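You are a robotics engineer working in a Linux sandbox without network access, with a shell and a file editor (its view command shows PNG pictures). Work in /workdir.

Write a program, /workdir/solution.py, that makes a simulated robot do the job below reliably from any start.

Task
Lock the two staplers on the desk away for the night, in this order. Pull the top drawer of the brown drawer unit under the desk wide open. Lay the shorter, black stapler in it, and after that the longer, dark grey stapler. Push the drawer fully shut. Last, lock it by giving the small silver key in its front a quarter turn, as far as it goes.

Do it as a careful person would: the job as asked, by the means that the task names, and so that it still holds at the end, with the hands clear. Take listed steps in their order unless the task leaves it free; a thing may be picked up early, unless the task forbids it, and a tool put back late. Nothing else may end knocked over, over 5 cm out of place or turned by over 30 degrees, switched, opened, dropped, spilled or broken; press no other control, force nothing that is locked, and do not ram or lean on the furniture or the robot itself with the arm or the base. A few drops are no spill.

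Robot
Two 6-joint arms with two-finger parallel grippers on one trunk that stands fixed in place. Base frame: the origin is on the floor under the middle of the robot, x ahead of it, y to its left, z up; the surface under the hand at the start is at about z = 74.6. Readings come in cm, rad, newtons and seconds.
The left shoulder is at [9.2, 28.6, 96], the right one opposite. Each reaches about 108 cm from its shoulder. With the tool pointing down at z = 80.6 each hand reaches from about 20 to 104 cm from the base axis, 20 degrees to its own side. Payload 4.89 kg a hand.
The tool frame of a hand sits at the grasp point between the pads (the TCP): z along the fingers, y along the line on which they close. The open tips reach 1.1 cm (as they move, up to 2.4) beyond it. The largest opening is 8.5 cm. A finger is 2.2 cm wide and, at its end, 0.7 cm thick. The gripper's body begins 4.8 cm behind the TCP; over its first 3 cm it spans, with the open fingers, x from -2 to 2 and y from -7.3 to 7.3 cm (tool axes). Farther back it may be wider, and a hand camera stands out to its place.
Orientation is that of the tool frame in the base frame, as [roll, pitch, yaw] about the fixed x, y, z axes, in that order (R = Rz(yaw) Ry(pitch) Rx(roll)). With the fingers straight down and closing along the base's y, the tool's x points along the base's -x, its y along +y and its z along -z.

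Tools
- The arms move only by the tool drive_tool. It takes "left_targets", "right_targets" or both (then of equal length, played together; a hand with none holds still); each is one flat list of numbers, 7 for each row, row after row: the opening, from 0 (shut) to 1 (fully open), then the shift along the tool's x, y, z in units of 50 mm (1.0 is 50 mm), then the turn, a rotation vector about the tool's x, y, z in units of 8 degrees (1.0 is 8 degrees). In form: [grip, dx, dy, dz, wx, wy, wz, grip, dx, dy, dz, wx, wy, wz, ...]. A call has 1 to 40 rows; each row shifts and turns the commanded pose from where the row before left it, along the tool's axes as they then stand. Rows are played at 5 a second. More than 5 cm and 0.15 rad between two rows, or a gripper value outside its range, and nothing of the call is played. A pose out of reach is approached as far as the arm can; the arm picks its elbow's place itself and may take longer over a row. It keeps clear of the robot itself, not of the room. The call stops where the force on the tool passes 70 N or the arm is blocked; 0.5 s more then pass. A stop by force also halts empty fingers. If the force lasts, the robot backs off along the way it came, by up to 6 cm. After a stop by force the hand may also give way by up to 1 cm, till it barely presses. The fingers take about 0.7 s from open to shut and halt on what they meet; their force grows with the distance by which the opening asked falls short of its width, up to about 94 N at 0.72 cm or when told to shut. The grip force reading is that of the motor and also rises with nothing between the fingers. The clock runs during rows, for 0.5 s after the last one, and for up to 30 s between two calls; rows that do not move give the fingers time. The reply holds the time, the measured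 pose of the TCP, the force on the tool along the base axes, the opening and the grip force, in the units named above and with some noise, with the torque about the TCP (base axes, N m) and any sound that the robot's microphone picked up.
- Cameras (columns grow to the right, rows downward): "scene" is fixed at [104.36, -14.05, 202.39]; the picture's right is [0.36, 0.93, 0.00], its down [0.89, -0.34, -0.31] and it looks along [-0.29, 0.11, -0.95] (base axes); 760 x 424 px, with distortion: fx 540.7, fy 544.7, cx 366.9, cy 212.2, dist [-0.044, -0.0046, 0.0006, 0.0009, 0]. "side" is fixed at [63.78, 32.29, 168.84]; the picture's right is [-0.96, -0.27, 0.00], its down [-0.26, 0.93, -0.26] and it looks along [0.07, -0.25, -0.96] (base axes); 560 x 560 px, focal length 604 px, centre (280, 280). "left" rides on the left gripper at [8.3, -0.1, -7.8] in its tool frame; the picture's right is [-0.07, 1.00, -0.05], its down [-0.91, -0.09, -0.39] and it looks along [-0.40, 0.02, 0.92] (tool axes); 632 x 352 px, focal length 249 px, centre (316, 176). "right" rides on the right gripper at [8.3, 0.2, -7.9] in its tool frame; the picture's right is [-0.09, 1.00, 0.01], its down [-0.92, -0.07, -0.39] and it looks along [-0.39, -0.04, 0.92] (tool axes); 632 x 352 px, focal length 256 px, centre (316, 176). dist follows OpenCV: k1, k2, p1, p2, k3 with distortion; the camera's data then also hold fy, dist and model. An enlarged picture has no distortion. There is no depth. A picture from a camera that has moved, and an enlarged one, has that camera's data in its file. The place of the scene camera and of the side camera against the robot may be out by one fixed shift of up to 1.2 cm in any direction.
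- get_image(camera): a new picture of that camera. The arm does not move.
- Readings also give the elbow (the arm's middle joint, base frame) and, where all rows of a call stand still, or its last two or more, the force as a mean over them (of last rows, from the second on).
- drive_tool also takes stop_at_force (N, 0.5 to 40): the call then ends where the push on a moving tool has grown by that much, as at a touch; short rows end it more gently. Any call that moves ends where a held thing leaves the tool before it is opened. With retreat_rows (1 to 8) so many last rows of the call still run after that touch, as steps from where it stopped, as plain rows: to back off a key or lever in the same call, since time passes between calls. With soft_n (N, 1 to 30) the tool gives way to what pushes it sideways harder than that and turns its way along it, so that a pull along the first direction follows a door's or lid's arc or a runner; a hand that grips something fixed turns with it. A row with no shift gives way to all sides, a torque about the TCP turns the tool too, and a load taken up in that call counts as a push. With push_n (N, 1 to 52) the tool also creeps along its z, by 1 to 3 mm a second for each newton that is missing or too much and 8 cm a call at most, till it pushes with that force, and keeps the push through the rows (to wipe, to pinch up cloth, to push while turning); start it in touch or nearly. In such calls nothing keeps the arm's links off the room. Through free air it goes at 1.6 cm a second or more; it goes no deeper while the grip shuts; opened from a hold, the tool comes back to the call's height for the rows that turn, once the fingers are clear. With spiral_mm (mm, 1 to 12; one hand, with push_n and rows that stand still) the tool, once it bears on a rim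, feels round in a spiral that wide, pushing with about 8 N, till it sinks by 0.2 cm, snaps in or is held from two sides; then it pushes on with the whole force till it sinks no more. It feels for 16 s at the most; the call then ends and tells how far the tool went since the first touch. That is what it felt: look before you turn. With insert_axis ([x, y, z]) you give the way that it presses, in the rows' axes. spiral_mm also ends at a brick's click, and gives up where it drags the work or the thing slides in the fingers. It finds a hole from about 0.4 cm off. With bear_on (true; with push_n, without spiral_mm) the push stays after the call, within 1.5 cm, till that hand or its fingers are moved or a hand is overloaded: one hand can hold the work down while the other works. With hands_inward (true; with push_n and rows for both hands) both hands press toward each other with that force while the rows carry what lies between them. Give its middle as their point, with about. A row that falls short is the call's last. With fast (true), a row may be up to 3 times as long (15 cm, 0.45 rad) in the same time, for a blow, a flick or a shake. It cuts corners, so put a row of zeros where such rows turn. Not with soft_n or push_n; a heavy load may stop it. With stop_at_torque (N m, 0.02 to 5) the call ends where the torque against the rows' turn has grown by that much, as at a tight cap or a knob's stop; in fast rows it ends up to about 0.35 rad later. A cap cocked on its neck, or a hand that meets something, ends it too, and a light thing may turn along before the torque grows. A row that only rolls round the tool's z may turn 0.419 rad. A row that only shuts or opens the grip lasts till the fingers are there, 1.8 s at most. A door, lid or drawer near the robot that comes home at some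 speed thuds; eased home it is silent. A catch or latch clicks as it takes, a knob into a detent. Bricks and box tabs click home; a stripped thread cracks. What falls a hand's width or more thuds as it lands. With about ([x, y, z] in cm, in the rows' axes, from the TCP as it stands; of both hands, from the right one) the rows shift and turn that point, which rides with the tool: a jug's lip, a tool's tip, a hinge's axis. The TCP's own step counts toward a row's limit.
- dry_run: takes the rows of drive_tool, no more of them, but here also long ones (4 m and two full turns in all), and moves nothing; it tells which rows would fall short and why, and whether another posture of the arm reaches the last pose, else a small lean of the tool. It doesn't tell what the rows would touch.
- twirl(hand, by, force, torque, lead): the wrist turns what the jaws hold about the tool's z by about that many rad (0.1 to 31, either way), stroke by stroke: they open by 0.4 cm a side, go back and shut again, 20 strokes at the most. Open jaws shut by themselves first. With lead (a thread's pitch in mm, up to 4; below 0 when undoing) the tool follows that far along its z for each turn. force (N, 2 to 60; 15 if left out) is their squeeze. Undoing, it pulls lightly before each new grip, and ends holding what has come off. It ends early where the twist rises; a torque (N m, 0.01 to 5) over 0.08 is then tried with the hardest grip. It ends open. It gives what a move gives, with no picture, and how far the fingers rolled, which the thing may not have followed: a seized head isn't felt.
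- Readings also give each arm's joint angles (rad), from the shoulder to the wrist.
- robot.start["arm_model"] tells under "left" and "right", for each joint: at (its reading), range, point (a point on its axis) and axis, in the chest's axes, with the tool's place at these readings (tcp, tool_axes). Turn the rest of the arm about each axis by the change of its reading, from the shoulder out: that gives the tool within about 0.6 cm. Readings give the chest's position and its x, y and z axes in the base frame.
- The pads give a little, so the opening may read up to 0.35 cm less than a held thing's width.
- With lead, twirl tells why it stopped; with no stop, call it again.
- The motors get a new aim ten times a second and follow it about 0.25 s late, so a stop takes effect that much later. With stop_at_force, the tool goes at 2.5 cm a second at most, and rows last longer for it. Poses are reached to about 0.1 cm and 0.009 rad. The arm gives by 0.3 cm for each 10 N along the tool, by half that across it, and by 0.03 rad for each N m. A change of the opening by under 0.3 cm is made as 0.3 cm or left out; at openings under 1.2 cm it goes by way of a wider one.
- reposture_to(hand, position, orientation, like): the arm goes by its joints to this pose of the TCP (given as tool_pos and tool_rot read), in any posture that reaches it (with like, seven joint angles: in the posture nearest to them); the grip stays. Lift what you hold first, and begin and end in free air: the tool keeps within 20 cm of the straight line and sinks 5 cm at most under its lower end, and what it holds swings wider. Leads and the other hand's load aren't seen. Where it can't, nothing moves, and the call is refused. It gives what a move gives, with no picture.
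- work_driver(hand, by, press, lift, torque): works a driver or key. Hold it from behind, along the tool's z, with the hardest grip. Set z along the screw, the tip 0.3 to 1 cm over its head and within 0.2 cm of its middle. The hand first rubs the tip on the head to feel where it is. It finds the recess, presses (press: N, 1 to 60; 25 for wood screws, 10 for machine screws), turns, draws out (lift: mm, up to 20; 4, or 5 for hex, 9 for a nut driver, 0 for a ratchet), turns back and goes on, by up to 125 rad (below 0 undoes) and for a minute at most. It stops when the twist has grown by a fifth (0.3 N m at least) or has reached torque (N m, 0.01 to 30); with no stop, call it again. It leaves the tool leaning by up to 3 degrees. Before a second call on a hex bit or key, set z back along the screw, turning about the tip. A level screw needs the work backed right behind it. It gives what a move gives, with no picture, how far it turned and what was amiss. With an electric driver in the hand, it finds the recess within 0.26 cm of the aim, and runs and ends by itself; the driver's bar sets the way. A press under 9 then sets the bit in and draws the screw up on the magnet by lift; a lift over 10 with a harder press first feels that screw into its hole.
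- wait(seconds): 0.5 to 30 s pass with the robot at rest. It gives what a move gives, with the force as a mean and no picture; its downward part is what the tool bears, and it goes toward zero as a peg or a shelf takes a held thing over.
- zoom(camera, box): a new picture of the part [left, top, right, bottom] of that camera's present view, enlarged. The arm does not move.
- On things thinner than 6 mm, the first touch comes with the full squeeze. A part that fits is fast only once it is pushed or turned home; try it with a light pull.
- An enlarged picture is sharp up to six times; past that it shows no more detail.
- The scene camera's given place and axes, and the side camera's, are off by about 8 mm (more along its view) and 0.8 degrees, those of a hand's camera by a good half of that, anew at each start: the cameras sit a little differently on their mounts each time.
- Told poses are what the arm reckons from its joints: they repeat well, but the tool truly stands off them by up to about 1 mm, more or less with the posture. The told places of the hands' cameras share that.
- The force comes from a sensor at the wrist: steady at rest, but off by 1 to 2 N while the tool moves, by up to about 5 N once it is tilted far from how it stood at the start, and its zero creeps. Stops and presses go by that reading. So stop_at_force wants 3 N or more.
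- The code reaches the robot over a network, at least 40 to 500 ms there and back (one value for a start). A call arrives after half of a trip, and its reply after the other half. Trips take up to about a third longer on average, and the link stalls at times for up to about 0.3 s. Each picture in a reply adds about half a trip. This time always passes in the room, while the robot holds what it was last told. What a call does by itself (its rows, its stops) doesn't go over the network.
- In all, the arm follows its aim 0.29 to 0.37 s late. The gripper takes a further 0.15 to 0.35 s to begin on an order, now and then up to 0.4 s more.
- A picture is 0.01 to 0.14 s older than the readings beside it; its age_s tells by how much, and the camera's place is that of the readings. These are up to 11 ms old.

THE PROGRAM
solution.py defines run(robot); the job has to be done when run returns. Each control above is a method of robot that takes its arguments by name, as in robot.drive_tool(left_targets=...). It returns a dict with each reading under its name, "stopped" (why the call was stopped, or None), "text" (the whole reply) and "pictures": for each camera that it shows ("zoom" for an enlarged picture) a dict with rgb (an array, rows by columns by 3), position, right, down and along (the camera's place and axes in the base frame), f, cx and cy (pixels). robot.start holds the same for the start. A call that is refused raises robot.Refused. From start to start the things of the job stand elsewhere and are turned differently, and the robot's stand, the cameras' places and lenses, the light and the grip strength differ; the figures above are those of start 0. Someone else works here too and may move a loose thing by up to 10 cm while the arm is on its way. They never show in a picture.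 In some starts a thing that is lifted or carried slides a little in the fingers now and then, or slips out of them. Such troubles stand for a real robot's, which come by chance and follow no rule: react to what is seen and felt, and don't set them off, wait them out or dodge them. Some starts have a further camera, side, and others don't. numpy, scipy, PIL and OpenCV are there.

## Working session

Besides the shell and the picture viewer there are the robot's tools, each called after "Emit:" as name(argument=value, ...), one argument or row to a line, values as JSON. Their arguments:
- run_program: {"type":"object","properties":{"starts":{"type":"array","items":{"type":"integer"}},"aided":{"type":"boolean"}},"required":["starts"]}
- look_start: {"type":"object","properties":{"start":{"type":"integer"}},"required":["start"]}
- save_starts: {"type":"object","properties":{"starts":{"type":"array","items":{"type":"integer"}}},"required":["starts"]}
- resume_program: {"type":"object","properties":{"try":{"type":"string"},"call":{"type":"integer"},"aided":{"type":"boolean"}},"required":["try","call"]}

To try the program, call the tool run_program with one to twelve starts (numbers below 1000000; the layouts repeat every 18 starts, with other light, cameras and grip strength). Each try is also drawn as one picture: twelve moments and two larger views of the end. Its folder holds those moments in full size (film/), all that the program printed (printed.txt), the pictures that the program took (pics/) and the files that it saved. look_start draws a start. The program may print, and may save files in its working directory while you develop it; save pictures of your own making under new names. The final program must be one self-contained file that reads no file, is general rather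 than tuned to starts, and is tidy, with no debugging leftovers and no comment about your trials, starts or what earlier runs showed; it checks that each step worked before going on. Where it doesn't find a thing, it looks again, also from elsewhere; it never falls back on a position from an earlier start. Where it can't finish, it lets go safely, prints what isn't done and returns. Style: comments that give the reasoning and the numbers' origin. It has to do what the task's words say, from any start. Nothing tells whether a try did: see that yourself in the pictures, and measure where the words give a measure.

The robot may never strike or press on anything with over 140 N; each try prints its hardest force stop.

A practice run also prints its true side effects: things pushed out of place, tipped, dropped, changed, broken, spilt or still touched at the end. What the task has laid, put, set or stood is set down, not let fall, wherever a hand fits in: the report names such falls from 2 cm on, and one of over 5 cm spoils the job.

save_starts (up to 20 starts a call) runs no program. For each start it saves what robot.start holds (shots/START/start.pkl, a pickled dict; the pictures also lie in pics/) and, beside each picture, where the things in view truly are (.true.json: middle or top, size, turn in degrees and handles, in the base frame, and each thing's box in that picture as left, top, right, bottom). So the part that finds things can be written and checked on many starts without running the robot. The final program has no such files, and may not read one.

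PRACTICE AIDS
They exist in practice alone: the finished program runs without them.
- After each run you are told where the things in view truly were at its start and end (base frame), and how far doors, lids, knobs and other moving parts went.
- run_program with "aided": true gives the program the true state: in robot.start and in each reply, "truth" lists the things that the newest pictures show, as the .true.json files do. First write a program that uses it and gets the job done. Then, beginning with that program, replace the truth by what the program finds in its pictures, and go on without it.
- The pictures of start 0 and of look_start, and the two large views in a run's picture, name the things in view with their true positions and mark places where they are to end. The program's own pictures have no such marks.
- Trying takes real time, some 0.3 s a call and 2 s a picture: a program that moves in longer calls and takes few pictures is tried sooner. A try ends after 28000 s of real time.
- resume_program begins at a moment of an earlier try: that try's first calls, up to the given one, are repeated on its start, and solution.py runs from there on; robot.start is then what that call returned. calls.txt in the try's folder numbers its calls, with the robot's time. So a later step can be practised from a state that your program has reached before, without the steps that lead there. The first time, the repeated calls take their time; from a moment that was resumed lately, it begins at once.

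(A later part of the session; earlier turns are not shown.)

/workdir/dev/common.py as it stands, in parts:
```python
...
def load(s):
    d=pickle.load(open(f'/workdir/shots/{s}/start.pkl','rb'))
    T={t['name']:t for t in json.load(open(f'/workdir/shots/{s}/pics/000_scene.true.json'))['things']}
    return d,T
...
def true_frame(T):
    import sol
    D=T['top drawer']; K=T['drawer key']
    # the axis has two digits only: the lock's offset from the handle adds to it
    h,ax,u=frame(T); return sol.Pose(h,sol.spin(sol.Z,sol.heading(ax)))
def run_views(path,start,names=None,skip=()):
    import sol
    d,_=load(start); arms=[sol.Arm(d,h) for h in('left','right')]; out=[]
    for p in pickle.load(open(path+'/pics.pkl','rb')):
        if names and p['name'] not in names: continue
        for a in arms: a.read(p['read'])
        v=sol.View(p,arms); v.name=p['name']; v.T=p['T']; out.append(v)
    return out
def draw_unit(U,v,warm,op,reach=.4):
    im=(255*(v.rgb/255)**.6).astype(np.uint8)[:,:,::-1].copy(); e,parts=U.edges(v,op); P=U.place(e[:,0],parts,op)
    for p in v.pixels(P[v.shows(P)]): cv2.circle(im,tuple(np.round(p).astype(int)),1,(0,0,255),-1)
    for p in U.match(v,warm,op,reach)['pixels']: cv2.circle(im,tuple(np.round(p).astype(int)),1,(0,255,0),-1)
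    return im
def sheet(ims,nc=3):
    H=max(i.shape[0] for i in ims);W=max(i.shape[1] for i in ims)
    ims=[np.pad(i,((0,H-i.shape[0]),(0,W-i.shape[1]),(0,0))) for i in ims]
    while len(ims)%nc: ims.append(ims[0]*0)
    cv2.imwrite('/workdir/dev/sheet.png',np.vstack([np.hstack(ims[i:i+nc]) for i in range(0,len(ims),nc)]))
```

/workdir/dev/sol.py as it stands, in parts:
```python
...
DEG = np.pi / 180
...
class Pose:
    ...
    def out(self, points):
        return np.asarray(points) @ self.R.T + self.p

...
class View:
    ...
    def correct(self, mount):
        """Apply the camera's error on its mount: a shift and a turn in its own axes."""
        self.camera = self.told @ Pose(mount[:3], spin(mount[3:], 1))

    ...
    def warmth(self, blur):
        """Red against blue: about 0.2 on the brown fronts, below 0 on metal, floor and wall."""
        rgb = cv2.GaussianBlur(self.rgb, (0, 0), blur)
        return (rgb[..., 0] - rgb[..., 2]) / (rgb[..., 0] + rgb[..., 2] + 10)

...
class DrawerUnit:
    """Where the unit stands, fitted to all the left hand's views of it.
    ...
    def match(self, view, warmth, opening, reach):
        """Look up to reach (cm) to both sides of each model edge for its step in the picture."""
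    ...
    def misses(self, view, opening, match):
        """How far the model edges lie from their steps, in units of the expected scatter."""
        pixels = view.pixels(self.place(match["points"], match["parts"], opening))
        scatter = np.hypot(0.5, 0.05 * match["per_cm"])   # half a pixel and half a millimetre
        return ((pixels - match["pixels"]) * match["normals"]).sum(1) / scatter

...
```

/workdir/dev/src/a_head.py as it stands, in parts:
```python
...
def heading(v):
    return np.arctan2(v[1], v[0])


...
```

```bash
cd /workdir/dev; cat > cal2.py <<'E'
from cal import *
V=run_views('../runs/003_start0',0,'far far_z top top_z'.split())+run_views('../runs/004_start0',0,'pre shut'.split())
d,T=load(0);F=true_frame(T)
U=DrawerUnit(F.out([.1,0,0]),heading(F.R[:,0])+.25*DEG); U.mount=np.array([.16,.22,.39,.24*DEG,.27*DEG,.15*DEG])
ims=[]
for v in V:
    v.correct(U.mount); w=v.warmth(1); m=U.match(v,w,0,1.5); r=U.misses(v,0,m)*np.hypot(.5,.05*m['per_cm'])/m['per_cm']; y=m['points'][:,1]
    print(v.name,[(n,int(k.sum()),np.percentile(r[k],[20,50,80]) if k.any() else None) for n,k in(('L',y<-19.7),('hl',(y<-8.5)&(y>-8.6)),('hr',(y>8.5)&(y<8.6)),('R',y>19.7))])
    if v.name in('far','top'): ims+=[draw_unit(U,v,w,0,1.5),cv2.cvtColor(np.clip(128+w*400,0,255).astype(np.uint8),cv2.COLOR_GRAY2BGR)]
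sheet(ims,2)
E
python3 cal2.py | sed 's/array//g'
```

```text
far [('L', 26, ([0.5 , 0.55, 0.75])), ('hl', 15, ([0.55, 0.6 , 0.7 ])), ('hr', 17, ([-0.14, -0.1 , -0.05])), ('R', 26, ([0.05, 0.15, 0.2 ]))]
far_z [('L', 26, ([0.45, 0.53, 0.7 ])), ('hl', 15, ([0.65, 0.65, 0.7 ])), ('hr', 17, ([-0.05, -0.05,  0.05])), ('R', 26, ([0.  , 0.05, 0.1 ]))]
top [('L', 26, ([0.25, 0.3 , 0.5 ])), ('hl', 14, ([0.6 , 0.72, 0.75])), ('hr', 17, ([-0.05,  0.  ,  0.  ])), ('R', 25, ([0.  , 0.05, 0.05]))]
top_z [('L', 1, ([0.25, 0.25, 0.25])), ('hl', 7, ([0.65, 0.65, 0.75])), ('hr', 10, ([0.  , 0.  , 0.05])), ('R', 15, ([-0.05, -0.05,  0.  ]))]
pre [('L', 17, ([0.2, 0.3, 0.6])), ('hl', 13, ([0.55, 0.65, 0.7 ])), ('hr', 17, ([-0.05,  0.  ,  0.  ])), ('R', 0, None)]
shut [('L', 17, ([0.3 , 0.4 , 0.69])), ('hl', 14, ([0.53, 0.68, 0.72])), ('hr', 17, ([-0.1 , -0.05,  0.04])), ('R', 6, ([0., 0., 0.]))]
```

View /workdir/dev/sheet.png

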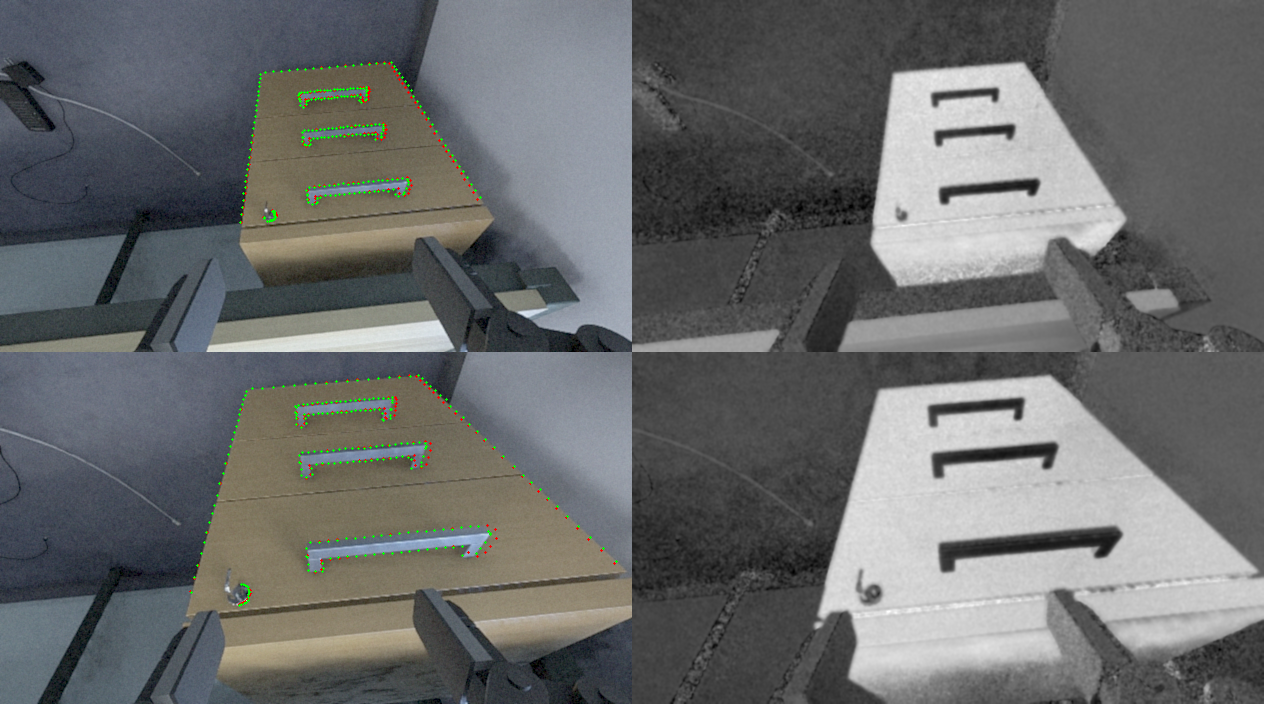

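```bash
cd /workdir/dev && ls -la . src && cat build.py && cat src/a_head.py src/b_arm.py
```

```text
.:
total 28928
drwxr-xr-x 3 agent agent    4096 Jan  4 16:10 .
drwxr-xr-x 7 agent agent    4096 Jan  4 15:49 ..
-rw-r--r-- 1 agent agent     317 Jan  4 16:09 build.py
-rw-r--r-- 1 agent agent    2662 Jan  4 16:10 cal.py
-rw-r--r-- 1 agent agent     762 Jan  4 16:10 cal2.py
-rw-r--r-- 1 agent agent     968 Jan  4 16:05 col.py
-rw-r--r-- 1 agent agent    2577 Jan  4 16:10 common.py
-rw-r--r-- 1 agent agent    1423 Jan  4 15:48 e1.py
-rw-r--r-- 1 agent agent    3455 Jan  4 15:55 e2.py
-rw-r--r-- 1 agent agent    1334 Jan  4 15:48 k1.py
-rw-r--r-- 1 agent agent    3804 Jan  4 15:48 lib0.py
-rw-r--r-- 1 agent agent 2774663 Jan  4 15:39 m_left_a.png
-rw-r--r-- 1 agent agent 2658724 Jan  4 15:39 m_left_b.png
-rw-r--r-- 1 agent agent 2872103 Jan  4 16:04 m_right.png
-rw-r--r-- 1 agent agent 2802980 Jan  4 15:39 m_right_a.png
-rw-r--r-- 1 agent agent 2875298 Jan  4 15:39 m_right_b.png
-rw-r--r-- 1 agent agent 2823159 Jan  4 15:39 m_scene_a.png
-rw-r--r-- 1 agent agent 2881168 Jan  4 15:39 m_scene_b.png
-rw-r--r-- 1 agent agent 3069899 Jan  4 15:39 m_side_a.png
-rw-r--r-- 1 agent agent 3103586 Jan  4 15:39 m_side_b.png
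-rw-r--r-- 1 agent agent     468 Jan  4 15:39 mont.py
-rw-r--r-- 1 agent agent     945 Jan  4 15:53 o1.py
-rw-r--r-- 1 agent agent     768 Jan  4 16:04 o2.py
-rw-r--r-- 1 agent agent 1338248 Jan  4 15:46 room.png
-rw-r--r-- 1 agent agent    1045 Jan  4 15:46 room.py
-rw-r--r-- 1 agent agent 1032636 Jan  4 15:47 room2.png
-rw-r--r-- 1 agent agent    1494 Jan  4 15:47 room2.py
-rw-r--r-- 1 agent agent 1238347 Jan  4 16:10 sheet.png
-rw-r--r-- 1 agent agent     695 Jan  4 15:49 sheet.py
-rw-r--r-- 1 agent agent   27392 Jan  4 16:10 sol.py
drwxr-xr-x 2 agent agent    4096 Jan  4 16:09 src
-rw-r--r-- 1 agent agent    1188 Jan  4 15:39 summ.py
-rw-r--r-- 1 agent agent     639 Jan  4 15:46 summ2.py
-rw-r--r-- 1 agent agent    1066 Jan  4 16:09 t_edge.py
-rw-r--r-- 1 agent agent     955 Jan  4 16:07 tri.py
-rw-r--r-- 1 agent agent    3618 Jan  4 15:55 xlib.py

src:
total 44
drwxr-xr-x 2 agent agent 4096 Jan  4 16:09 .
drwxr-xr-x 3 agent agent 4096 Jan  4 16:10 ..
-rw-r--r-- 1 agent agent 6244 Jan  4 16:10 a_head.py
-rw-r--r-- 1 agent agent 6811 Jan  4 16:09 b_arm.py
-rw-r--r-- 1 agent agent 4417 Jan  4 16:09 c_view.py
-rw-r--r-- 1 agent agent 9920 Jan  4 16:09 d_unit.py
import glob,sys
src=''.join(open(f).read() for f in sorted(glob.glob('/workdir/dev/src/*.py')))
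open('/workdir/dev/sol.py','w').write(src)
if len(sys.argv)>1:
    extra='' if sys.argv[1]=='final' else ''.join(open('/workdir/dev/'+f).read() for f in sys.argv[1:])
    open('/workdir/solution.py','w').write(src+extra)
"""Lock the two staplers away in the top drawer of the unit under the desk.

The desk's front edge is found in the first pictures. The left hand's camera
then finds the drawer unit under it, and a model of the unit is fitted to
several views. The left hand pulls the drawer out to its stop, lays in the
black and then the grey stapler, pushes the drawer home and turns the key. A
stapler beyond its reach is first brought along the desk by the right hand.
Every move is planned beforehand on a model of the arms and the furniture.

Lengths are in cm, angles in rad, forces in N. "Unit axes" have their origin in
the middle of the shut top drawer's handle bar: x points out of the front, y to
the right of someone who faces the front, z up.
"""

from dataclasses import dataclass, replace
from itertools import product

import cv2
import numpy as np
from scipy.ndimage import map_coordinates
from scipy.optimize import least_squares
from scipy.spatial.transform import Rotation

X, Y, Z = np.eye(3)
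DEG = np.pi / 180

# The furniture's build in unit axes, measured in close pictures and by touch.
HANDLE_HEIGHT = 55.6      # over the floor; a first guess, the fit sets the height
HANDLE_PITCH = 15.0       # from one drawer's handle down to the next
HANDLE_HALF = 8.55        # half the bar's length
BAR_HALF = 0.6            # half the side of the square bar and of its legs
FRONT_X = -2.6            # face of the shut drawers
FRONT_THICK = 1.6
FRONT_HALF = 19.75        # half the fronts' width
FRONT_TOP, FRONT_JOINT, FRONT_FOOT = 3.6, -11.3, -50.1   # joint: under the top drawer
UNIT_TOP = 6.8
TRAVEL = 35.0             # length of the drawer's runners
INSIDE_HALF = 14.0        # half the drawer's inner width
DRAWER_FLOOR = -8.7
LOCK = np.array([-2.5, 15.1, 2.15])   # middle of the round lock plate's face
LOCK_RADIUS = 1.02
BOW_OUT = 2.35            # from the lock plate to the middle of the key's flat bow
DESK_TOP = 19.3
DESK_EDGE = -4.5          # x of the desk's front edge
DESK_END = -21.0          # y of its left end
DESK_BACK = -56.0         # behind this x stand the lamp, a box and other tall things

# The gripper, from the robot's description.
OPEN = 8.5
FINGER_HALF, FINGER_THICK = 1.1, 0.7


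class Trouble(Exception):
    """A step did not work; the text says what was seen or felt."""


# ---------------------------------------------------------------- geometry

def unit(v):
    return v / np.linalg.norm(v, axis=-1, keepdims=True)


def wrap(angle):
    return (angle + np.pi) % (2 * np.pi) - np.pi


def heading(v):
    return np.arctan2(v[1], v[0])


def spin(axis, angle):
    return Rotation.from_rotvec(axis * angle).as_matrix()


def pointing(z, x):
    """Axes with z as given and x as near to the given x as can be."""
    x = unit(x - z * (z @ x))
    return np.stack([x, np.cross(z, x), z], axis=1)


class Pose:
    """A place p and axes R (as columns)."""

    def __init__(self, p=(0, 0, 0), R=np.eye(3)):
        self.p, self.R = np.array(p, float), R

    def __matmul__(self, other):
        return Pose(self.out(other.p), self.R @ other.R)

    def inverse(self):
        return Pose(-self.p @ self.R, self.R.T)

    def out(self, points):
        return np.asarray(points) @ self.R.T + self.p

    def into(self, points):
        return (np.asarray(points) - self.p) @ self.R

    def shifted(self, by):
        return Pose(self.p + by, self.R)

    def back(self, by):
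        return self.shifted(-by * self.R[:, 2])

    def turned(self, axis, angle, about):
        turn = spin(axis, angle)
        return Pose(about + turn @ (self.p - about), turn @ self.R)

    def turn_to(self, other):
        """The rotation vector, in this pose's axes, that leads to the other's axes."""
        return Rotation.from_matrix(self.R.T @ other.R).as_rotvec()


def line(corners, step=2.0, turn=0.1):
    """Poses along straight legs through the corners, at most step and turn apart."""
    poses = [corners[0]]
    for a, b in zip(corners, corners[1:]):
        twist = a.turn_to(b)
        count = int(max(np.linalg.norm(b.p - a.p) / step, np.linalg.norm(twist) / turn)) + 1
        shares = np.arange(1, count + 1)[:, None] / count
        turns = Rotation.from_rotvec(shares * twist).as_matrix()
        poses += [Pose(a.p + s * (b.p - a.p), a.R @ R) for s, R in zip(shares, turns)]
    return poses


class Box:
    """A box from corner lo to corner hi in the axes of a pose."""

    def __init__(self, lo, hi, pose=Pose()):
        self.lo, self.hi, self.pose = np.array(lo, float), np.array(hi, float), pose

    def distance(self, points):
        """Distance to the surface; below zero inside."""
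        local = self.pose.into(points)
        over = np.maximum(self.lo - local, local - self.hi)
        return np.linalg.norm(np.maximum(over, 0), axis=-1) + np.minimum(over.max(-1), 0)

    def on_ray(self, eye, points):
        """Whether the rays from the eye through the points meet the box."""
        eye = self.pose.into(eye)
        rays = self.pose.into(points) - eye + 1e-9
        a, b = (self.lo - eye) / rays, (self.hi - eye) / rays
        return np.minimum(a, b).max(-1) < np.maximum(a, b).min(-1)

    def outline(self, eye, spacing):
        """Points on the outline seen from the eye, with the way along it and the way out."""
        middle, half = (self.lo + self.hi) / 2, (self.hi - self.lo) / 2
        eye = self.pose.into(eye) - middle
        rows = []
        for k, si, sj in product(range(3), (-1, 1), (-1, 1)):
            i, j = (k + 1) % 3, (k + 2) % 3
            # An edge is on the outline where just one of its two faces is seen.
            if (si * eye[i] > half[i]) == (sj * eye[j] > half[j]):
                continue
            along, foot = np.eye(3)[k], np.zeros(3)
            foot[i], foot[j] = si * half[i], sj * half[j]
            outward = unit(np.cross(along, foot - eye))
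            outward *= np.sign(outward @ foot)
            count = max(1, round(2 * half[k] / spacing))
            for share in (2 * np.arange(count) + 1) / count - 1:
                rows.append([self.pose.out(middle + foot + share * half[k] * along),
                             self.pose.R @ along, self.pose.R @ outward])
        return np.array(rows).reshape(-1, 3, 3)


# ---------------------------------------------------------------- the arms

JOINTS = [0, 1, 3, 4, 5, 6]   # the third of the seven readings belongs to no joint


def tip_reach(width):
    """How far the fingertips stand beyond the TCP: they swing from 1.1 open to 2.4 shut."""
    return 2.4 - 1.3 * (width / OPEN) ** 3


class Arm:
    """Closed-form kinematics of one arm, and its shape as a set of balls.

    The sizes come from the robot's arm model. The right arm mirrors the left in
    y. A tool pose has two postures, told apart by the sign of the fifth joint
    ("wrist" +1 or -1); near zero between them the wrist is singular.
    """

    def __init__(self, start, side):
        model = start["arm_model"][side]
        points, axes = np.array(model["point"])[JOINTS], np.array(model["axis"])[JOINTS]
        self.side = side
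        self.mirror = np.array([1, 1 if side == "left" else -1, 1])
        self.low, self.high = np.array(model["range"])[JOINTS].T
        self.shoulder = points[0] + start["chest position"]
        self.upper = np.linalg.norm(np.cross(points[2] - points[1], axes[1]))
        self.fore = np.linalg.norm(np.cross(points[3] - points[2], axes[1]))
        self.offset = abs((points[4] - points[0]) @ axes[1])
        self.neck = abs((points[5] - points[4]) @ axes[4])
        self.hand = abs((model["tcp"] - points[4]) @ axes[5])
        self.read(start)
        self.asked = min(self.width, OPEN)   # the opening that the rows ask for
        picture = start["pictures"][side]
        self.eye = self.tool.into(picture["position"])
        self.gaze = np.array(picture["along"]) @ self.tool.R

    def read(self, reply):
        axes = Rotation.from_euler("xyz", reply[f"{self.side}_tool_rot"]).as_matrix()
        self.tool = Pose(reply[f"{self.side}_tool_pos"], axes)
        self.q = np.array(reply[f"{self.side}_joint angles"])[JOINTS]
        self.width = reply[f"{self.side}_width"]
        self.force = np.array(reply[f"{self.side}_wrist_force"])

    def chain(self, q):
        """For rows of joint angles: the joints' places, two of their axes, and the tool."""
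        q = np.atleast_2d(q).T[:, :, None]
        ahead = np.cos(q[0]) * X - np.sin(q[0]) * Y
        across = np.cross(Z, ahead)

        def leaning(angle):
            return np.sin(angle) * ahead + np.cos(angle) * Z

        pitch = q[1] + q[2] - q[3]
        neck = leaning(pitch + np.pi / 2)
        z = -np.sin(q[4]) * leaning(pitch) - np.cos(q[4]) * across
        x = np.sin(q[5]) * np.cross(z, neck) - np.cos(q[5]) * neck
        links = [self.upper * leaning(q[1]), self.fore * leaning(q[1] + q[2]),
                 -self.offset * across, self.neck * neck, self.hand * z]
        places = self.shoulder + np.cumsum(links, axis=0) * self.mirror
        x, z = x * self.mirror, z * self.mirror
        axes = np.stack([x, np.cross(z, x), z], axis=-1)
        return places, across * self.mirror, neck * self.mirror, axes

    def poses(self, q):
        places, _, _, axes = self.chain(q)
        return [Pose(p, R) for p, R in zip(places[-1], axes)]

    def solve(self, poses, wrist=1):
        """Joint angles that follow closely spaced poses smoothly, or None."""
        x, z = (np.array([pose.R[:, k] for pose in poses]) * self.mirror for k in (0, 2))
        centre = ([pose.p for pose in poses] - self.shoulder) * self.mirror - self.hand * z
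        radius = np.hypot(centre[:, 0], centre[:, 1])
        if radius.min() < self.offset + 4:   # closer in, the shoulder is singular
            return None
        pan = heading(centre.T) + np.arcsin(self.offset / radius)
        ahead = np.outer(np.cos(pan), X) + np.outer(np.sin(pan), Y)
        across = np.cross(Z, ahead)
        neck = wrist * unit(np.cross(z, across) + 1e-9)
        end = centre - self.neck * neck
        far, high = (end * ahead).sum(1), end[:, 2]
        bend = (far**2 + high**2 - self.upper**2 - self.fore**2) / (2 * self.upper * self.fore)
        elbow = np.arccos(np.clip(bend, -1, 1))
        lift = np.arctan2(far, high) - np.arctan2(self.fore * np.sin(elbow),
                                                  self.upper + self.fore * np.cos(elbow))
        pitch = np.arctan2(-neck[:, 2], (neck * ahead).sum(1))
        swing = wrist * np.arccos(np.clip(-(z * across).sum(1), -1, 1))
        roll = np.arctan2((x * np.cross(z, neck)).sum(1), -(x * neck).sum(1))
        middle = (self.low + self.high) / 2
        q = middle + wrap(np.stack([-pan, lift, elbow, lift + elbow - pitch, swing, roll], 1) - middle)
        jumps = np.abs(np.diff(q, axis=0)).max(initial=0) > 0.6
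        return None if jumps or self.leeway(q) < 0 else q

    def leeway(self, q):
        """The least angle left before a joint's stop, a straight elbow or the singular wrist."""
        q = np.atleast_2d(q)
        stops = np.minimum(q - self.low, self.high - q).min()
        return min(stops - 0.06, q[:, 2].min() - 0.25, np.abs(q[:, 4]).min() - 0.22)

    def link_balls(self, q):
        """Centres (posture, ball, xyz) and radii of balls along the links.

        The tubes' radii and the upper arm's offset are read from pictures of the arm.
        """
        (elbow, first, second, third, tcp), across, neck, axes = self.chain(q)
        z = axes[:, :, 2]
        tubes = [(self.shoulder - 13.8 * across, elbow - 13.8 * across, 6.0, 8),
                 (elbow, first, 4.5, 9),
                 (elbow - 16 * across, elbow - across, 6.2, 3),
                 (first + 2 * across, second, 4.8, 4),
                 (second - 2 * neck, third, 4.8, 4),
                 (third - 2 * z, tcp - 15 * z, 4.8, 4)]
        centres = [a + s * (b - a) for a, b, _, n in tubes for s in np.linspace(0, 1, n)]
        return np.stack(centres, 1), np.array([r for _, _, r, n in tubes for _ in range(n)])

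    def hand_balls(self, q, width):
        """The same for the gripper's body, its camera and the fingers at an opening."""
        half, tip = width / 2, tip_reach(width)
        balls = [(0, 0, -6.8, 2.0), (*(self.eye - 1.5 * self.gaze), 2.6), (5.5, 0, -11, 1.8)]
        for s in (-1, 1):
            balls += [(0, s * 2.2, -11.3, 4.0), (0, s * 2.7, -6.8, 2.0), (0, s * 5.3, -6.8, 2.0),
                      (0, s * (half + 1.2), tip - 5.2, 1.7)]
            balls += [(x, s * (half + 0.7 * r), tip - depth, r) for x in (-0.6, 0.6)
                      for depth, r in ((0.5, 0.55), (1.5, 0.75), (2.8, 0.9))]
        balls = np.array(balls)
        places, _, _, axes = self.chain(q)
        return places[-1][:, None] + balls[:, :3] @ axes.transpose(0, 2, 1), balls[:, 3]

    def balls(self):
        """All the arm's balls as it stands."""
        links, hand = self.link_balls(self.q), self.hand_balls(self.q, self.width)
        return np.vstack([links[0][0], hand[0][0]]), np.hstack([links[1], hand[1]])
```

```bash
cd /workdir/dev && cat src/c_view.py src/d_unit.py common.py
```

```text
# ---------------------------------------------------------------- pictures

class View:
    """A picture with its camera and with the arms that may hide things in it."""

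    def __init__(self, picture, arms):
        self.rgb = picture["rgb"].astype(np.float32)
        axes = np.stack([picture[k] for k in ("right", "down", "along")], axis=1)
        self.told = self.camera = Pose(picture["position"], axes)
        self.focal = np.array([picture["f"], picture.get("fy") or picture["f"]])
        self.centre = np.array([picture["cx"], picture["cy"]]) - 0.5   # as an array index
        self.dist = picture.get("dist")
        self.balls = [ball for arm in arms for ball in zip(*arm.balls())]

    def correct(self, mount):
        """Apply the camera's error on its mount: a shift and a turn in its own axes."""
        self.camera = self.told @ Pose(mount[:3], spin(mount[3:], 1))

    def pixels(self, points):
        local = self.camera.into(points)
        depth = np.maximum(local[..., 2], 1e-3)
        x, y = local[..., 0] / depth, local[..., 1] / depth
        if self.dist is not None:
            k1, k2, p1, p2, k3 = self.dist
            x, y = np.clip(x, -1.2, 1.2), np.clip(y, -1.2, 1.2)
            r2 = np.minimum(x * x + y * y, 1.2)   # far outside the picture the series folds back
            gain = 1 + r2 * (k1 + r2 * (k2 + r2 * k3))
            x, y = (x * gain + 2 * p1 * x * y + p2 * (r2 + 2 * x * x),
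                    y * gain + 2 * p2 * x * y + p1 * (r2 + 2 * y * y))
        return np.stack([x, y], axis=-1) * self.focal + self.centre

    def shows(self, points):
        """Which points lie in the picture and are not hidden by an arm or a finger."""
        pixels = self.pixels(points)
        seen = ((pixels > 2) & (pixels < np.array(self.rgb.shape[1::-1]) - 3)).all(-1)
        rays = points[seen] - self.camera.p
        lengths = np.linalg.norm(rays, axis=-1)
        free = np.ones(len(rays), bool)
        for centre, radius in self.balls:
            offset = centre - self.camera.p
            far = np.linalg.norm(offset)
            radius = radius + 0.4 + 0.02 * far   # the camera's place and axes are a little off
            if far > radius + 1.5:               # nearer balls are the camera's own housing
                free &= (rays @ offset < lengths * np.sqrt(far**2 - radius**2)) | (lengths < far)
        seen[seen] = free
        return seen

    def warmth(self, blur):
        """Red against blue: about 0.2 on the brown fronts, below 0 on metal, floor and wall."""
        rgb = cv2.GaussianBlur(self.rgb, (0, 0), blur)
        return (rgb[..., 0] - rgb[..., 2]) / (rgb[..., 0] + rgb[..., 2] + 10)

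    def woodness(self):
        """High on the pale desk and on paper, low on what is dark or bluish grey."""
        return self.rgb[..., 0] - 0.5 * self.rgb[..., 2]


def sample(image, pixels):
    return map_coordinates(image, [pixels[..., 1], pixels[..., 0]], order=1, mode="nearest")


def find_desk_edge(views):
    """The desk's front edge as (level direction out of the desk, a point of it), or None.

    It is the longest straight step from dark floor to pale wood. The pictures
    are laid onto the plane of the desk top, where only that step falls on the
    same line in all of them.
    """
    x, y = np.mgrid[-30:160, -130:130].astype(float)
    grid = np.stack([x, y, np.full_like(x, HANDLE_HEIGHT + DESK_TOP)], axis=-1)
    slope = np.zeros((2, *x.shape))
    for view in views:
        wood = view.woodness()
        wood = np.clip(wood / max(np.percentile(wood, 90), 50), 0, 1)
        flat = cv2.GaussianBlur(sample(wood, view.pixels(grid)), (0, 0), 1)
        seen = cv2.erode(view.shows(grid).astype(np.uint8), np.ones((3, 3)))
        slope += np.array(np.gradient(flat)) * seen
    steep = np.hypot(*slope) > 0.04
    points, slope = grid[steep], slope[:, steep].T
    best, edge = 5.0, None   # a step along some 30 cm gives this much
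    for angle in np.arange(-120, 120, 0.5) * DEG:
        inward = spin(Z, angle)[:, 0]
        facing = unit(slope) @ inward[:2] > 0.9
        votes, far = np.histogram(points[facing] @ inward, np.arange(15, 130, 0.5),
                                  weights=slope[facing] @ inward[:2])
        votes = np.convolve(votes, [0.25, 0.5, 0.5, 0.5, 0.25], "same")
        if votes.max() > best:
            best, edge = votes.max(), (-inward, far[votes.argmax()] * inward)
    return edge


# ---------------------------------------------------------------- the drawer unit

def handle_boxes(out, z):
    """The bar and the two legs of a handle."""
    legs = [Box((out + FRONT_X, y - BAR_HALF, z - BAR_HALF), (out - BAR_HALF, y + BAR_HALF, z + BAR_HALF))
            for y in (BAR_HALF - HANDLE_HALF, HANDLE_HALF - BAR_HALF)]
    return [Box((out - BAR_HALF, -HANDLE_HALF, z - BAR_HALF),
                (out + BAR_HALF, HANDLE_HALF, z + BAR_HALF)), *legs]


class DrawerUnit:
    """Where the unit stands, fitted to all the left hand's views of it.

    The model's outlines (fronts, handles, lock plate) are drawn to the steps
    between brown and not brown in the pictures. The hand is turned differently
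    from view to view, so the same fit also gives the camera's error on its
    mount, which is too large for the key if left in.
    """

    def __init__(self, origin, yaw):
        self.origin, self.yaw = np.array(origin, float), yaw
        self.size = 1.0                  # against the measures above
        self.lock_shift = np.zeros(3)
        self.mount = np.zeros(6)
        self.openings = [0.0]            # how far the top drawer stood out, rest after rest
        self.views = []                  # (view, warmth, index of its opening)

    @property
    def frame(self):
        return Pose(self.origin, spin(Z, self.yaw))

    @property
    def opening(self):
        return self.openings[-1]

    @property
    def lock(self):
        return self.frame.out(self.size * LOCK + self.lock_shift + self.opening * X)

    def search(self, view):
        """Slide a coarse pattern of the front along the desk's edge; True if it is there."""
        heights = -HANDLE_PITCH * np.arange(3)
        groups = [[(FRONT_X, y, z) for y in (-18, -15, -12, 12, 15, 18) for z in range(-44, 0, 6)]
                  + [(FRONT_X, y, z + 2) for y in (-4, 0, 4) for z in heights],
                  [(0, y, z) for y in np.linspace(-7.5, 7.5, 7) for z in heights],
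                  [(FRONT_X, y, z) for y in (-23, 23) for z in range(-44, 0, 6)]]
        frame, warmth = self.frame, view.warmth(1.2)
        shifts = np.mgrid[-5:5.1:0.5, -60:101:1.5, -1.5:1.6:1.0].reshape(3, -1).T
        origins = frame.out(shifts)
        best, found = 0.12, None   # under half of the step from brown to metal or floor
        for yaw in self.yaw + np.array([-2, 0, 2]) * DEG:
            means = []
            for group in groups:
                pixels = view.pixels(origins[:, None] + np.array(group) @ spin(Z, yaw).T)
                inside = ((pixels > 0) & (pixels < warmth.shape[::-1])).all(-1)
                mean = (sample(warmth, pixels) * inside).sum(1) / np.maximum(inside.sum(1), 1)
                means.append(np.where(inside.mean(1) > 0.6, mean, np.nan))
            handles, sides = np.nan_to_num(means[0] - np.array(means[1:]))
            score = np.sqrt(np.maximum(handles, 0) * np.maximum(sides, 0))
            if score.max() > best:
                best, found = score.max(), (origins[score.argmax()], yaw)
        if found:
            self.origin, self.yaw = found
        return found is not None

    def edges(self, view, opening):
        """Model edges that a view should show.

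        Gives rows of (point, way along, way to the brown side) for the shut unit,
        and for each what it belongs to: 0 carcass, 1 top drawer, 2 its lock.
        """
        eye = self.frame.into(view.camera.p)
        back = FRONT_X - FRONT_THICK
        lower = Box((back, -FRONT_HALF, FRONT_FOOT), (FRONT_X, FRONT_HALF, FRONT_JOINT))
        top = Box((back + opening, -FRONT_HALF, FRONT_JOINT), (FRONT_X + opening, FRONT_HALF, FRONT_TOP))
        slab = Box((-40, -FRONT_HALF, FRONT_TOP), (FRONT_X, FRONT_HALF, UNIT_TOP))
        handles = [handle_boxes(opening * (k == 0), -k * HANDLE_PITCH) for k in range(3)]
        lock = LOCK + opening * X
        # The key's bow mirrors the brown front, so nothing behind it can be used.
        key = Box(lock + (1.0, -0.3, -1.3), lock + (BOW_OUT + 1.2, 0.3, 1.3))
        tray = Box((back, -FRONT_HALF, FRONT_JOINT), (back + opening, FRONT_HALF, FRONT_TOP))
        metal = [key, *sum(handles, [])]

        def meets(boxes, points):
            return np.any([box.on_ray(eye, points) for box in boxes], axis=0)

        rows, parts = [], []

        def keep(edges, part, front, against_room=False):
            brown, other = edges[:, 0] + 0.3 * edges[:, 2], edges[:, 0] - 0.3 * edges[:, 2]
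            good = meets([front], brown) & ~meets(metal, brown) & ~meets([key], other)
            if against_room:
                good &= ~meets([lower, top, slab], other)
            if part == 0:
                good &= ~meets([top, tray], edges[:, 0])
            rows.append(edges[good] - (part > 0) * opening * np.outer(X, X))
            parts.append(np.full(good.sum(), part))

        inward = np.array([1, 1, -1])[:, None]
        keep(lower.outline(eye, 2.5) * inward, 0, lower, against_room=True)
        keep(top.outline(eye, 1.5) * inward, 1, top, against_room=True)
        for k, boxes in enumerate(handles):
            for box in boxes:
                keep(box.outline(eye, 0.8), int(k == 0), lower if k else top)
        spokes = np.array([spin(X, angle)[:, 1] for angle in np.arange(0, 360, 12) * DEG])
        keep(np.stack([lock + LOCK_RADIUS * spokes, np.cross(X, spokes), spokes], 1), 2, top)
        return np.vstack(rows), np.hstack(parts)

    def place(self, points, parts, opening):
        """Model points in the base frame."""
        return self.frame.out(self.size * points + np.outer(parts > 0, opening * X)
                              + np.outer(parts == 2, self.lock_shift))

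    def match(self, view, warmth, opening, reach):
        """Look up to reach (cm) to both sides of each model edge for its step in the picture."""
        edges, parts = self.edges(view, opening)
        points = self.place(edges[:, 0], parts, opening)
        seen = view.shows(points)
        edges, parts, points = edges[seen], parts[seen], points[seen]
        pixels = view.pixels(points)
        along, brown = (view.pixels(points + 0.1 * edges[:, k] @ self.frame.R.T) - pixels for k in (1, 2))
        normals = unit(along[:, ::-1] * (1, -1))
        normals *= np.sign((normals * brown).sum(1))[:, None]
        per_cm = view.focal[0] / view.camera.into(points)[:, 2]
        offsets = np.outer(np.maximum(reach * per_cm, 2.5), np.linspace(-1, 1, 61))
        probes = pixels[:, None] + offsets[..., None] * normals[:, None]
        span = np.maximum(1.5, 0.06 * per_cm)[:, None, None] * normals[:, None]
        steps = sample(warmth, probes + span) - sample(warmth, probes - span)
        peak = steps.argmax(1)
        index = np.arange(len(peak))
        good = (steps[index, peak] > 0.07) & (peak % 60 > 0)   # the pictures' grain gives less
        return dict(points=edges[good, 0], parts=parts[good], pixels=probes[index, peak][good],
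                    normals=normals[good], per_cm=per_cm[good], sought=parts)

    def misses(self, view, opening, match):
        """How far the model edges lie from their steps, in units of the expected scatter."""
        pixels = view.pixels(self.place(match["points"], match["parts"], opening))
        scatter = np.hypot(0.5, 0.05 * match["per_cm"])   # half a pixel and half a millimetre
        return ((pixels - match["pixels"]) * match["normals"]).sum(1) / scatter

    def agreement(self, part):
        """The share of a part's edges that the newest view shows where the model has them."""
        view, warmth, _ = self.views[-1]
        match = self.match(view, warmth, self.opening, 0.4)
        near = np.abs(self.misses(view, self.opening, match)) < 2.5
        return (near & (match["parts"] == part)).sum() / max((match["sought"] == part).sum(), 12)

    def seek_opening(self, view, choices):
        """Take the opening at which the view shows most of the top drawer's edges."""
        view.correct(self.mount)
        warmth = view.warmth(1.0)
        self.openings[-1] = max(choices, key=lambda opening: (
            self.match(view, warmth, opening, 0.4)["parts"] > 0).sum())

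    def add(self, *views, reaches=(1.0, 0.4)):
        """Fit again with further views, looking for the edges ever closer to the model."""
        self.views += [(view, view.warmth(1.0), len(self.openings) - 1) for view in views]

        def assume(v):
            self.origin, self.yaw, self.size = v[:3], v[3], 1 + v[4]
            self.lock_shift, self.mount, self.openings = v[5:8], v[8:14], list(v[14:])
            for view, _, _ in self.views:
                view.correct(self.mount)

        values = np.hstack([self.origin, self.yaw, self.size - 1, self.lock_shift, self.mount, self.openings])
        # What is known beforehand, as a value and its spread. The mount's spread is the
        # robot description's; the place and the openings are left nearly free.
        known = np.hstack([values[:4], np.zeros(10), self.openings])
        spread = np.hstack([5, 5, 2, 0.1, 0.003, 0.03, 0.2, 0.2, [0.15] * 3, [0.15 * DEG] * 3,
                            [1] * len(self.openings)])

        def residuals(v, matches):
            assume(v)
            return np.hstack([self.misses(view, self.openings[k], match)
                              for (view, _, k), match in zip(self.views, matches)])

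        def softened(v, matches):
            # Edges matched to the wrong step must count for little; what is known counts in full.
            misses = residuals(v, matches)
            return np.hstack([np.sign(misses) * np.sqrt(2 * np.log1p(misses**2 / 2)), (v - known) / spread])

        for reach in reaches:
            assume(values)
            matches = [self.match(view, warmth, self.openings[k], reach) for view, warmth, k in self.views]
            values = least_squares(softened, values, x_scale=spread, args=(matches,), max_nfev=30).x
        assume(values)

import pickle,json,sys,numpy as np,glob,os,cv2
np.set_printoptions(precision=2,suppress=True,linewidth=200)
def starts(): return sorted(int(x) for x in os.listdir('/workdir/shots'))
def load(s):
    d=pickle.load(open(f'/workdir/shots/{s}/start.pkl','rb'))
    T={t['name']:t for t in json.load(open(f'/workdir/shots/{s}/pics/000_scene.true.json'))['things']}
    return d,T
def frame(T):
    """origin top handle (z=desk top); a out of drawer, u left"""
    D=T['top drawer'];K=T['drawer key']
    ax=np.array(D['axis'],float); ax/=np.linalg.norm(ax)
    h=np.array(D['handles'][0])-ax*D['now']
    u=np.array([ax[1],-ax[0],0])
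    return h,ax,u
def project(p,X):
    X=np.asarray(X,float)-p['position']
    z=X@p['along']; x=X@p['right']/z; y=X@p['down']/z
    if 'dist' in p and p['dist'] is not None:
        k1,k2,p1,p2,k3=p['dist']; r2=np.minimum(x*x+y*y,1.5); k=1+k1*r2+k2*r2**2+k3*r2**3
        x,y=x*k+2*p1*x*y+p2*(r2+2*x*x),y*k+p1*(r2+2*y*y)+2*p2*x*y
    uv=np.stack([p['cx']+p['f']*x,p['cy']+p.get('fy',p['f'])*y],-1)
    uv[z<=0]=-1e4
    return uv
def ortho(p,G):
    uv=project(p,G).astype(np.float32)-0.5
    H,W=p['rgb'].shape[:2]
    ok=(uv[...,0]>=0)&(uv[...,0]<=W-1)&(uv[...,1]>=0)&(uv[...,1]<=H-1)
    return cv2.remap(p['rgb'],uv[...,0],uv[...,1],cv2.INTER_LINEAR),ok
def true_frame(T):
    import sol
    D=T['top drawer']; K=T['drawer key']
    # the axis has two digits only: the lock's offset from the handle adds to it
    h,ax,u=frame(T); return sol.Pose(h,sol.spin(sol.Z,sol.heading(ax)))
def run_views(path,start,names=None,skip=()):
    import sol
    d,_=load(start); arms=[sol.Arm(d,h) for h in('left','right')]; out=[]
    for p in pickle.load(open(path+'/pics.pkl','rb')):
        if names and p['name'] not in names: continue
        for a in arms: a.read(p['read'])
        v=sol.View(p,arms); v.name=p['name']; v.T=p['T']; out.append(v)
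    return out
def draw_unit(U,v,warm,op,reach=.4):
    im=(255*(v.rgb/255)**.6).astype(np.uint8)[:,:,::-1].copy(); e,parts=U.edges(v,op); P=U.place(e[:,0],parts,op)
    for p in v.pixels(P[v.shows(P)]): cv2.circle(im,tuple(np.round(p).astype(int)),1,(0,0,255),-1)
    for p in U.match(v,warm,op,reach)['pixels']: cv2.circle(im,tuple(np.round(p).astype(int)),1,(0,255,0),-1)
    return im
def sheet(ims,nc=3):
    H=max(i.shape[0] for i in ims);W=max(i.shape[1] for i in ims)
    ims=[np.pad(i,((0,H-i.shape[0]),(0,W-i.shape[1]),(0,0))) for i in ims]
    while len(ims)%nc: ims.append(ims[0]*0)
    cv2.imwrite('/workdir/dev/sheet.png',np.vstack([np.hstack(ims[i:i+nc]) for i in range(0,len(ims),nc)]))
```

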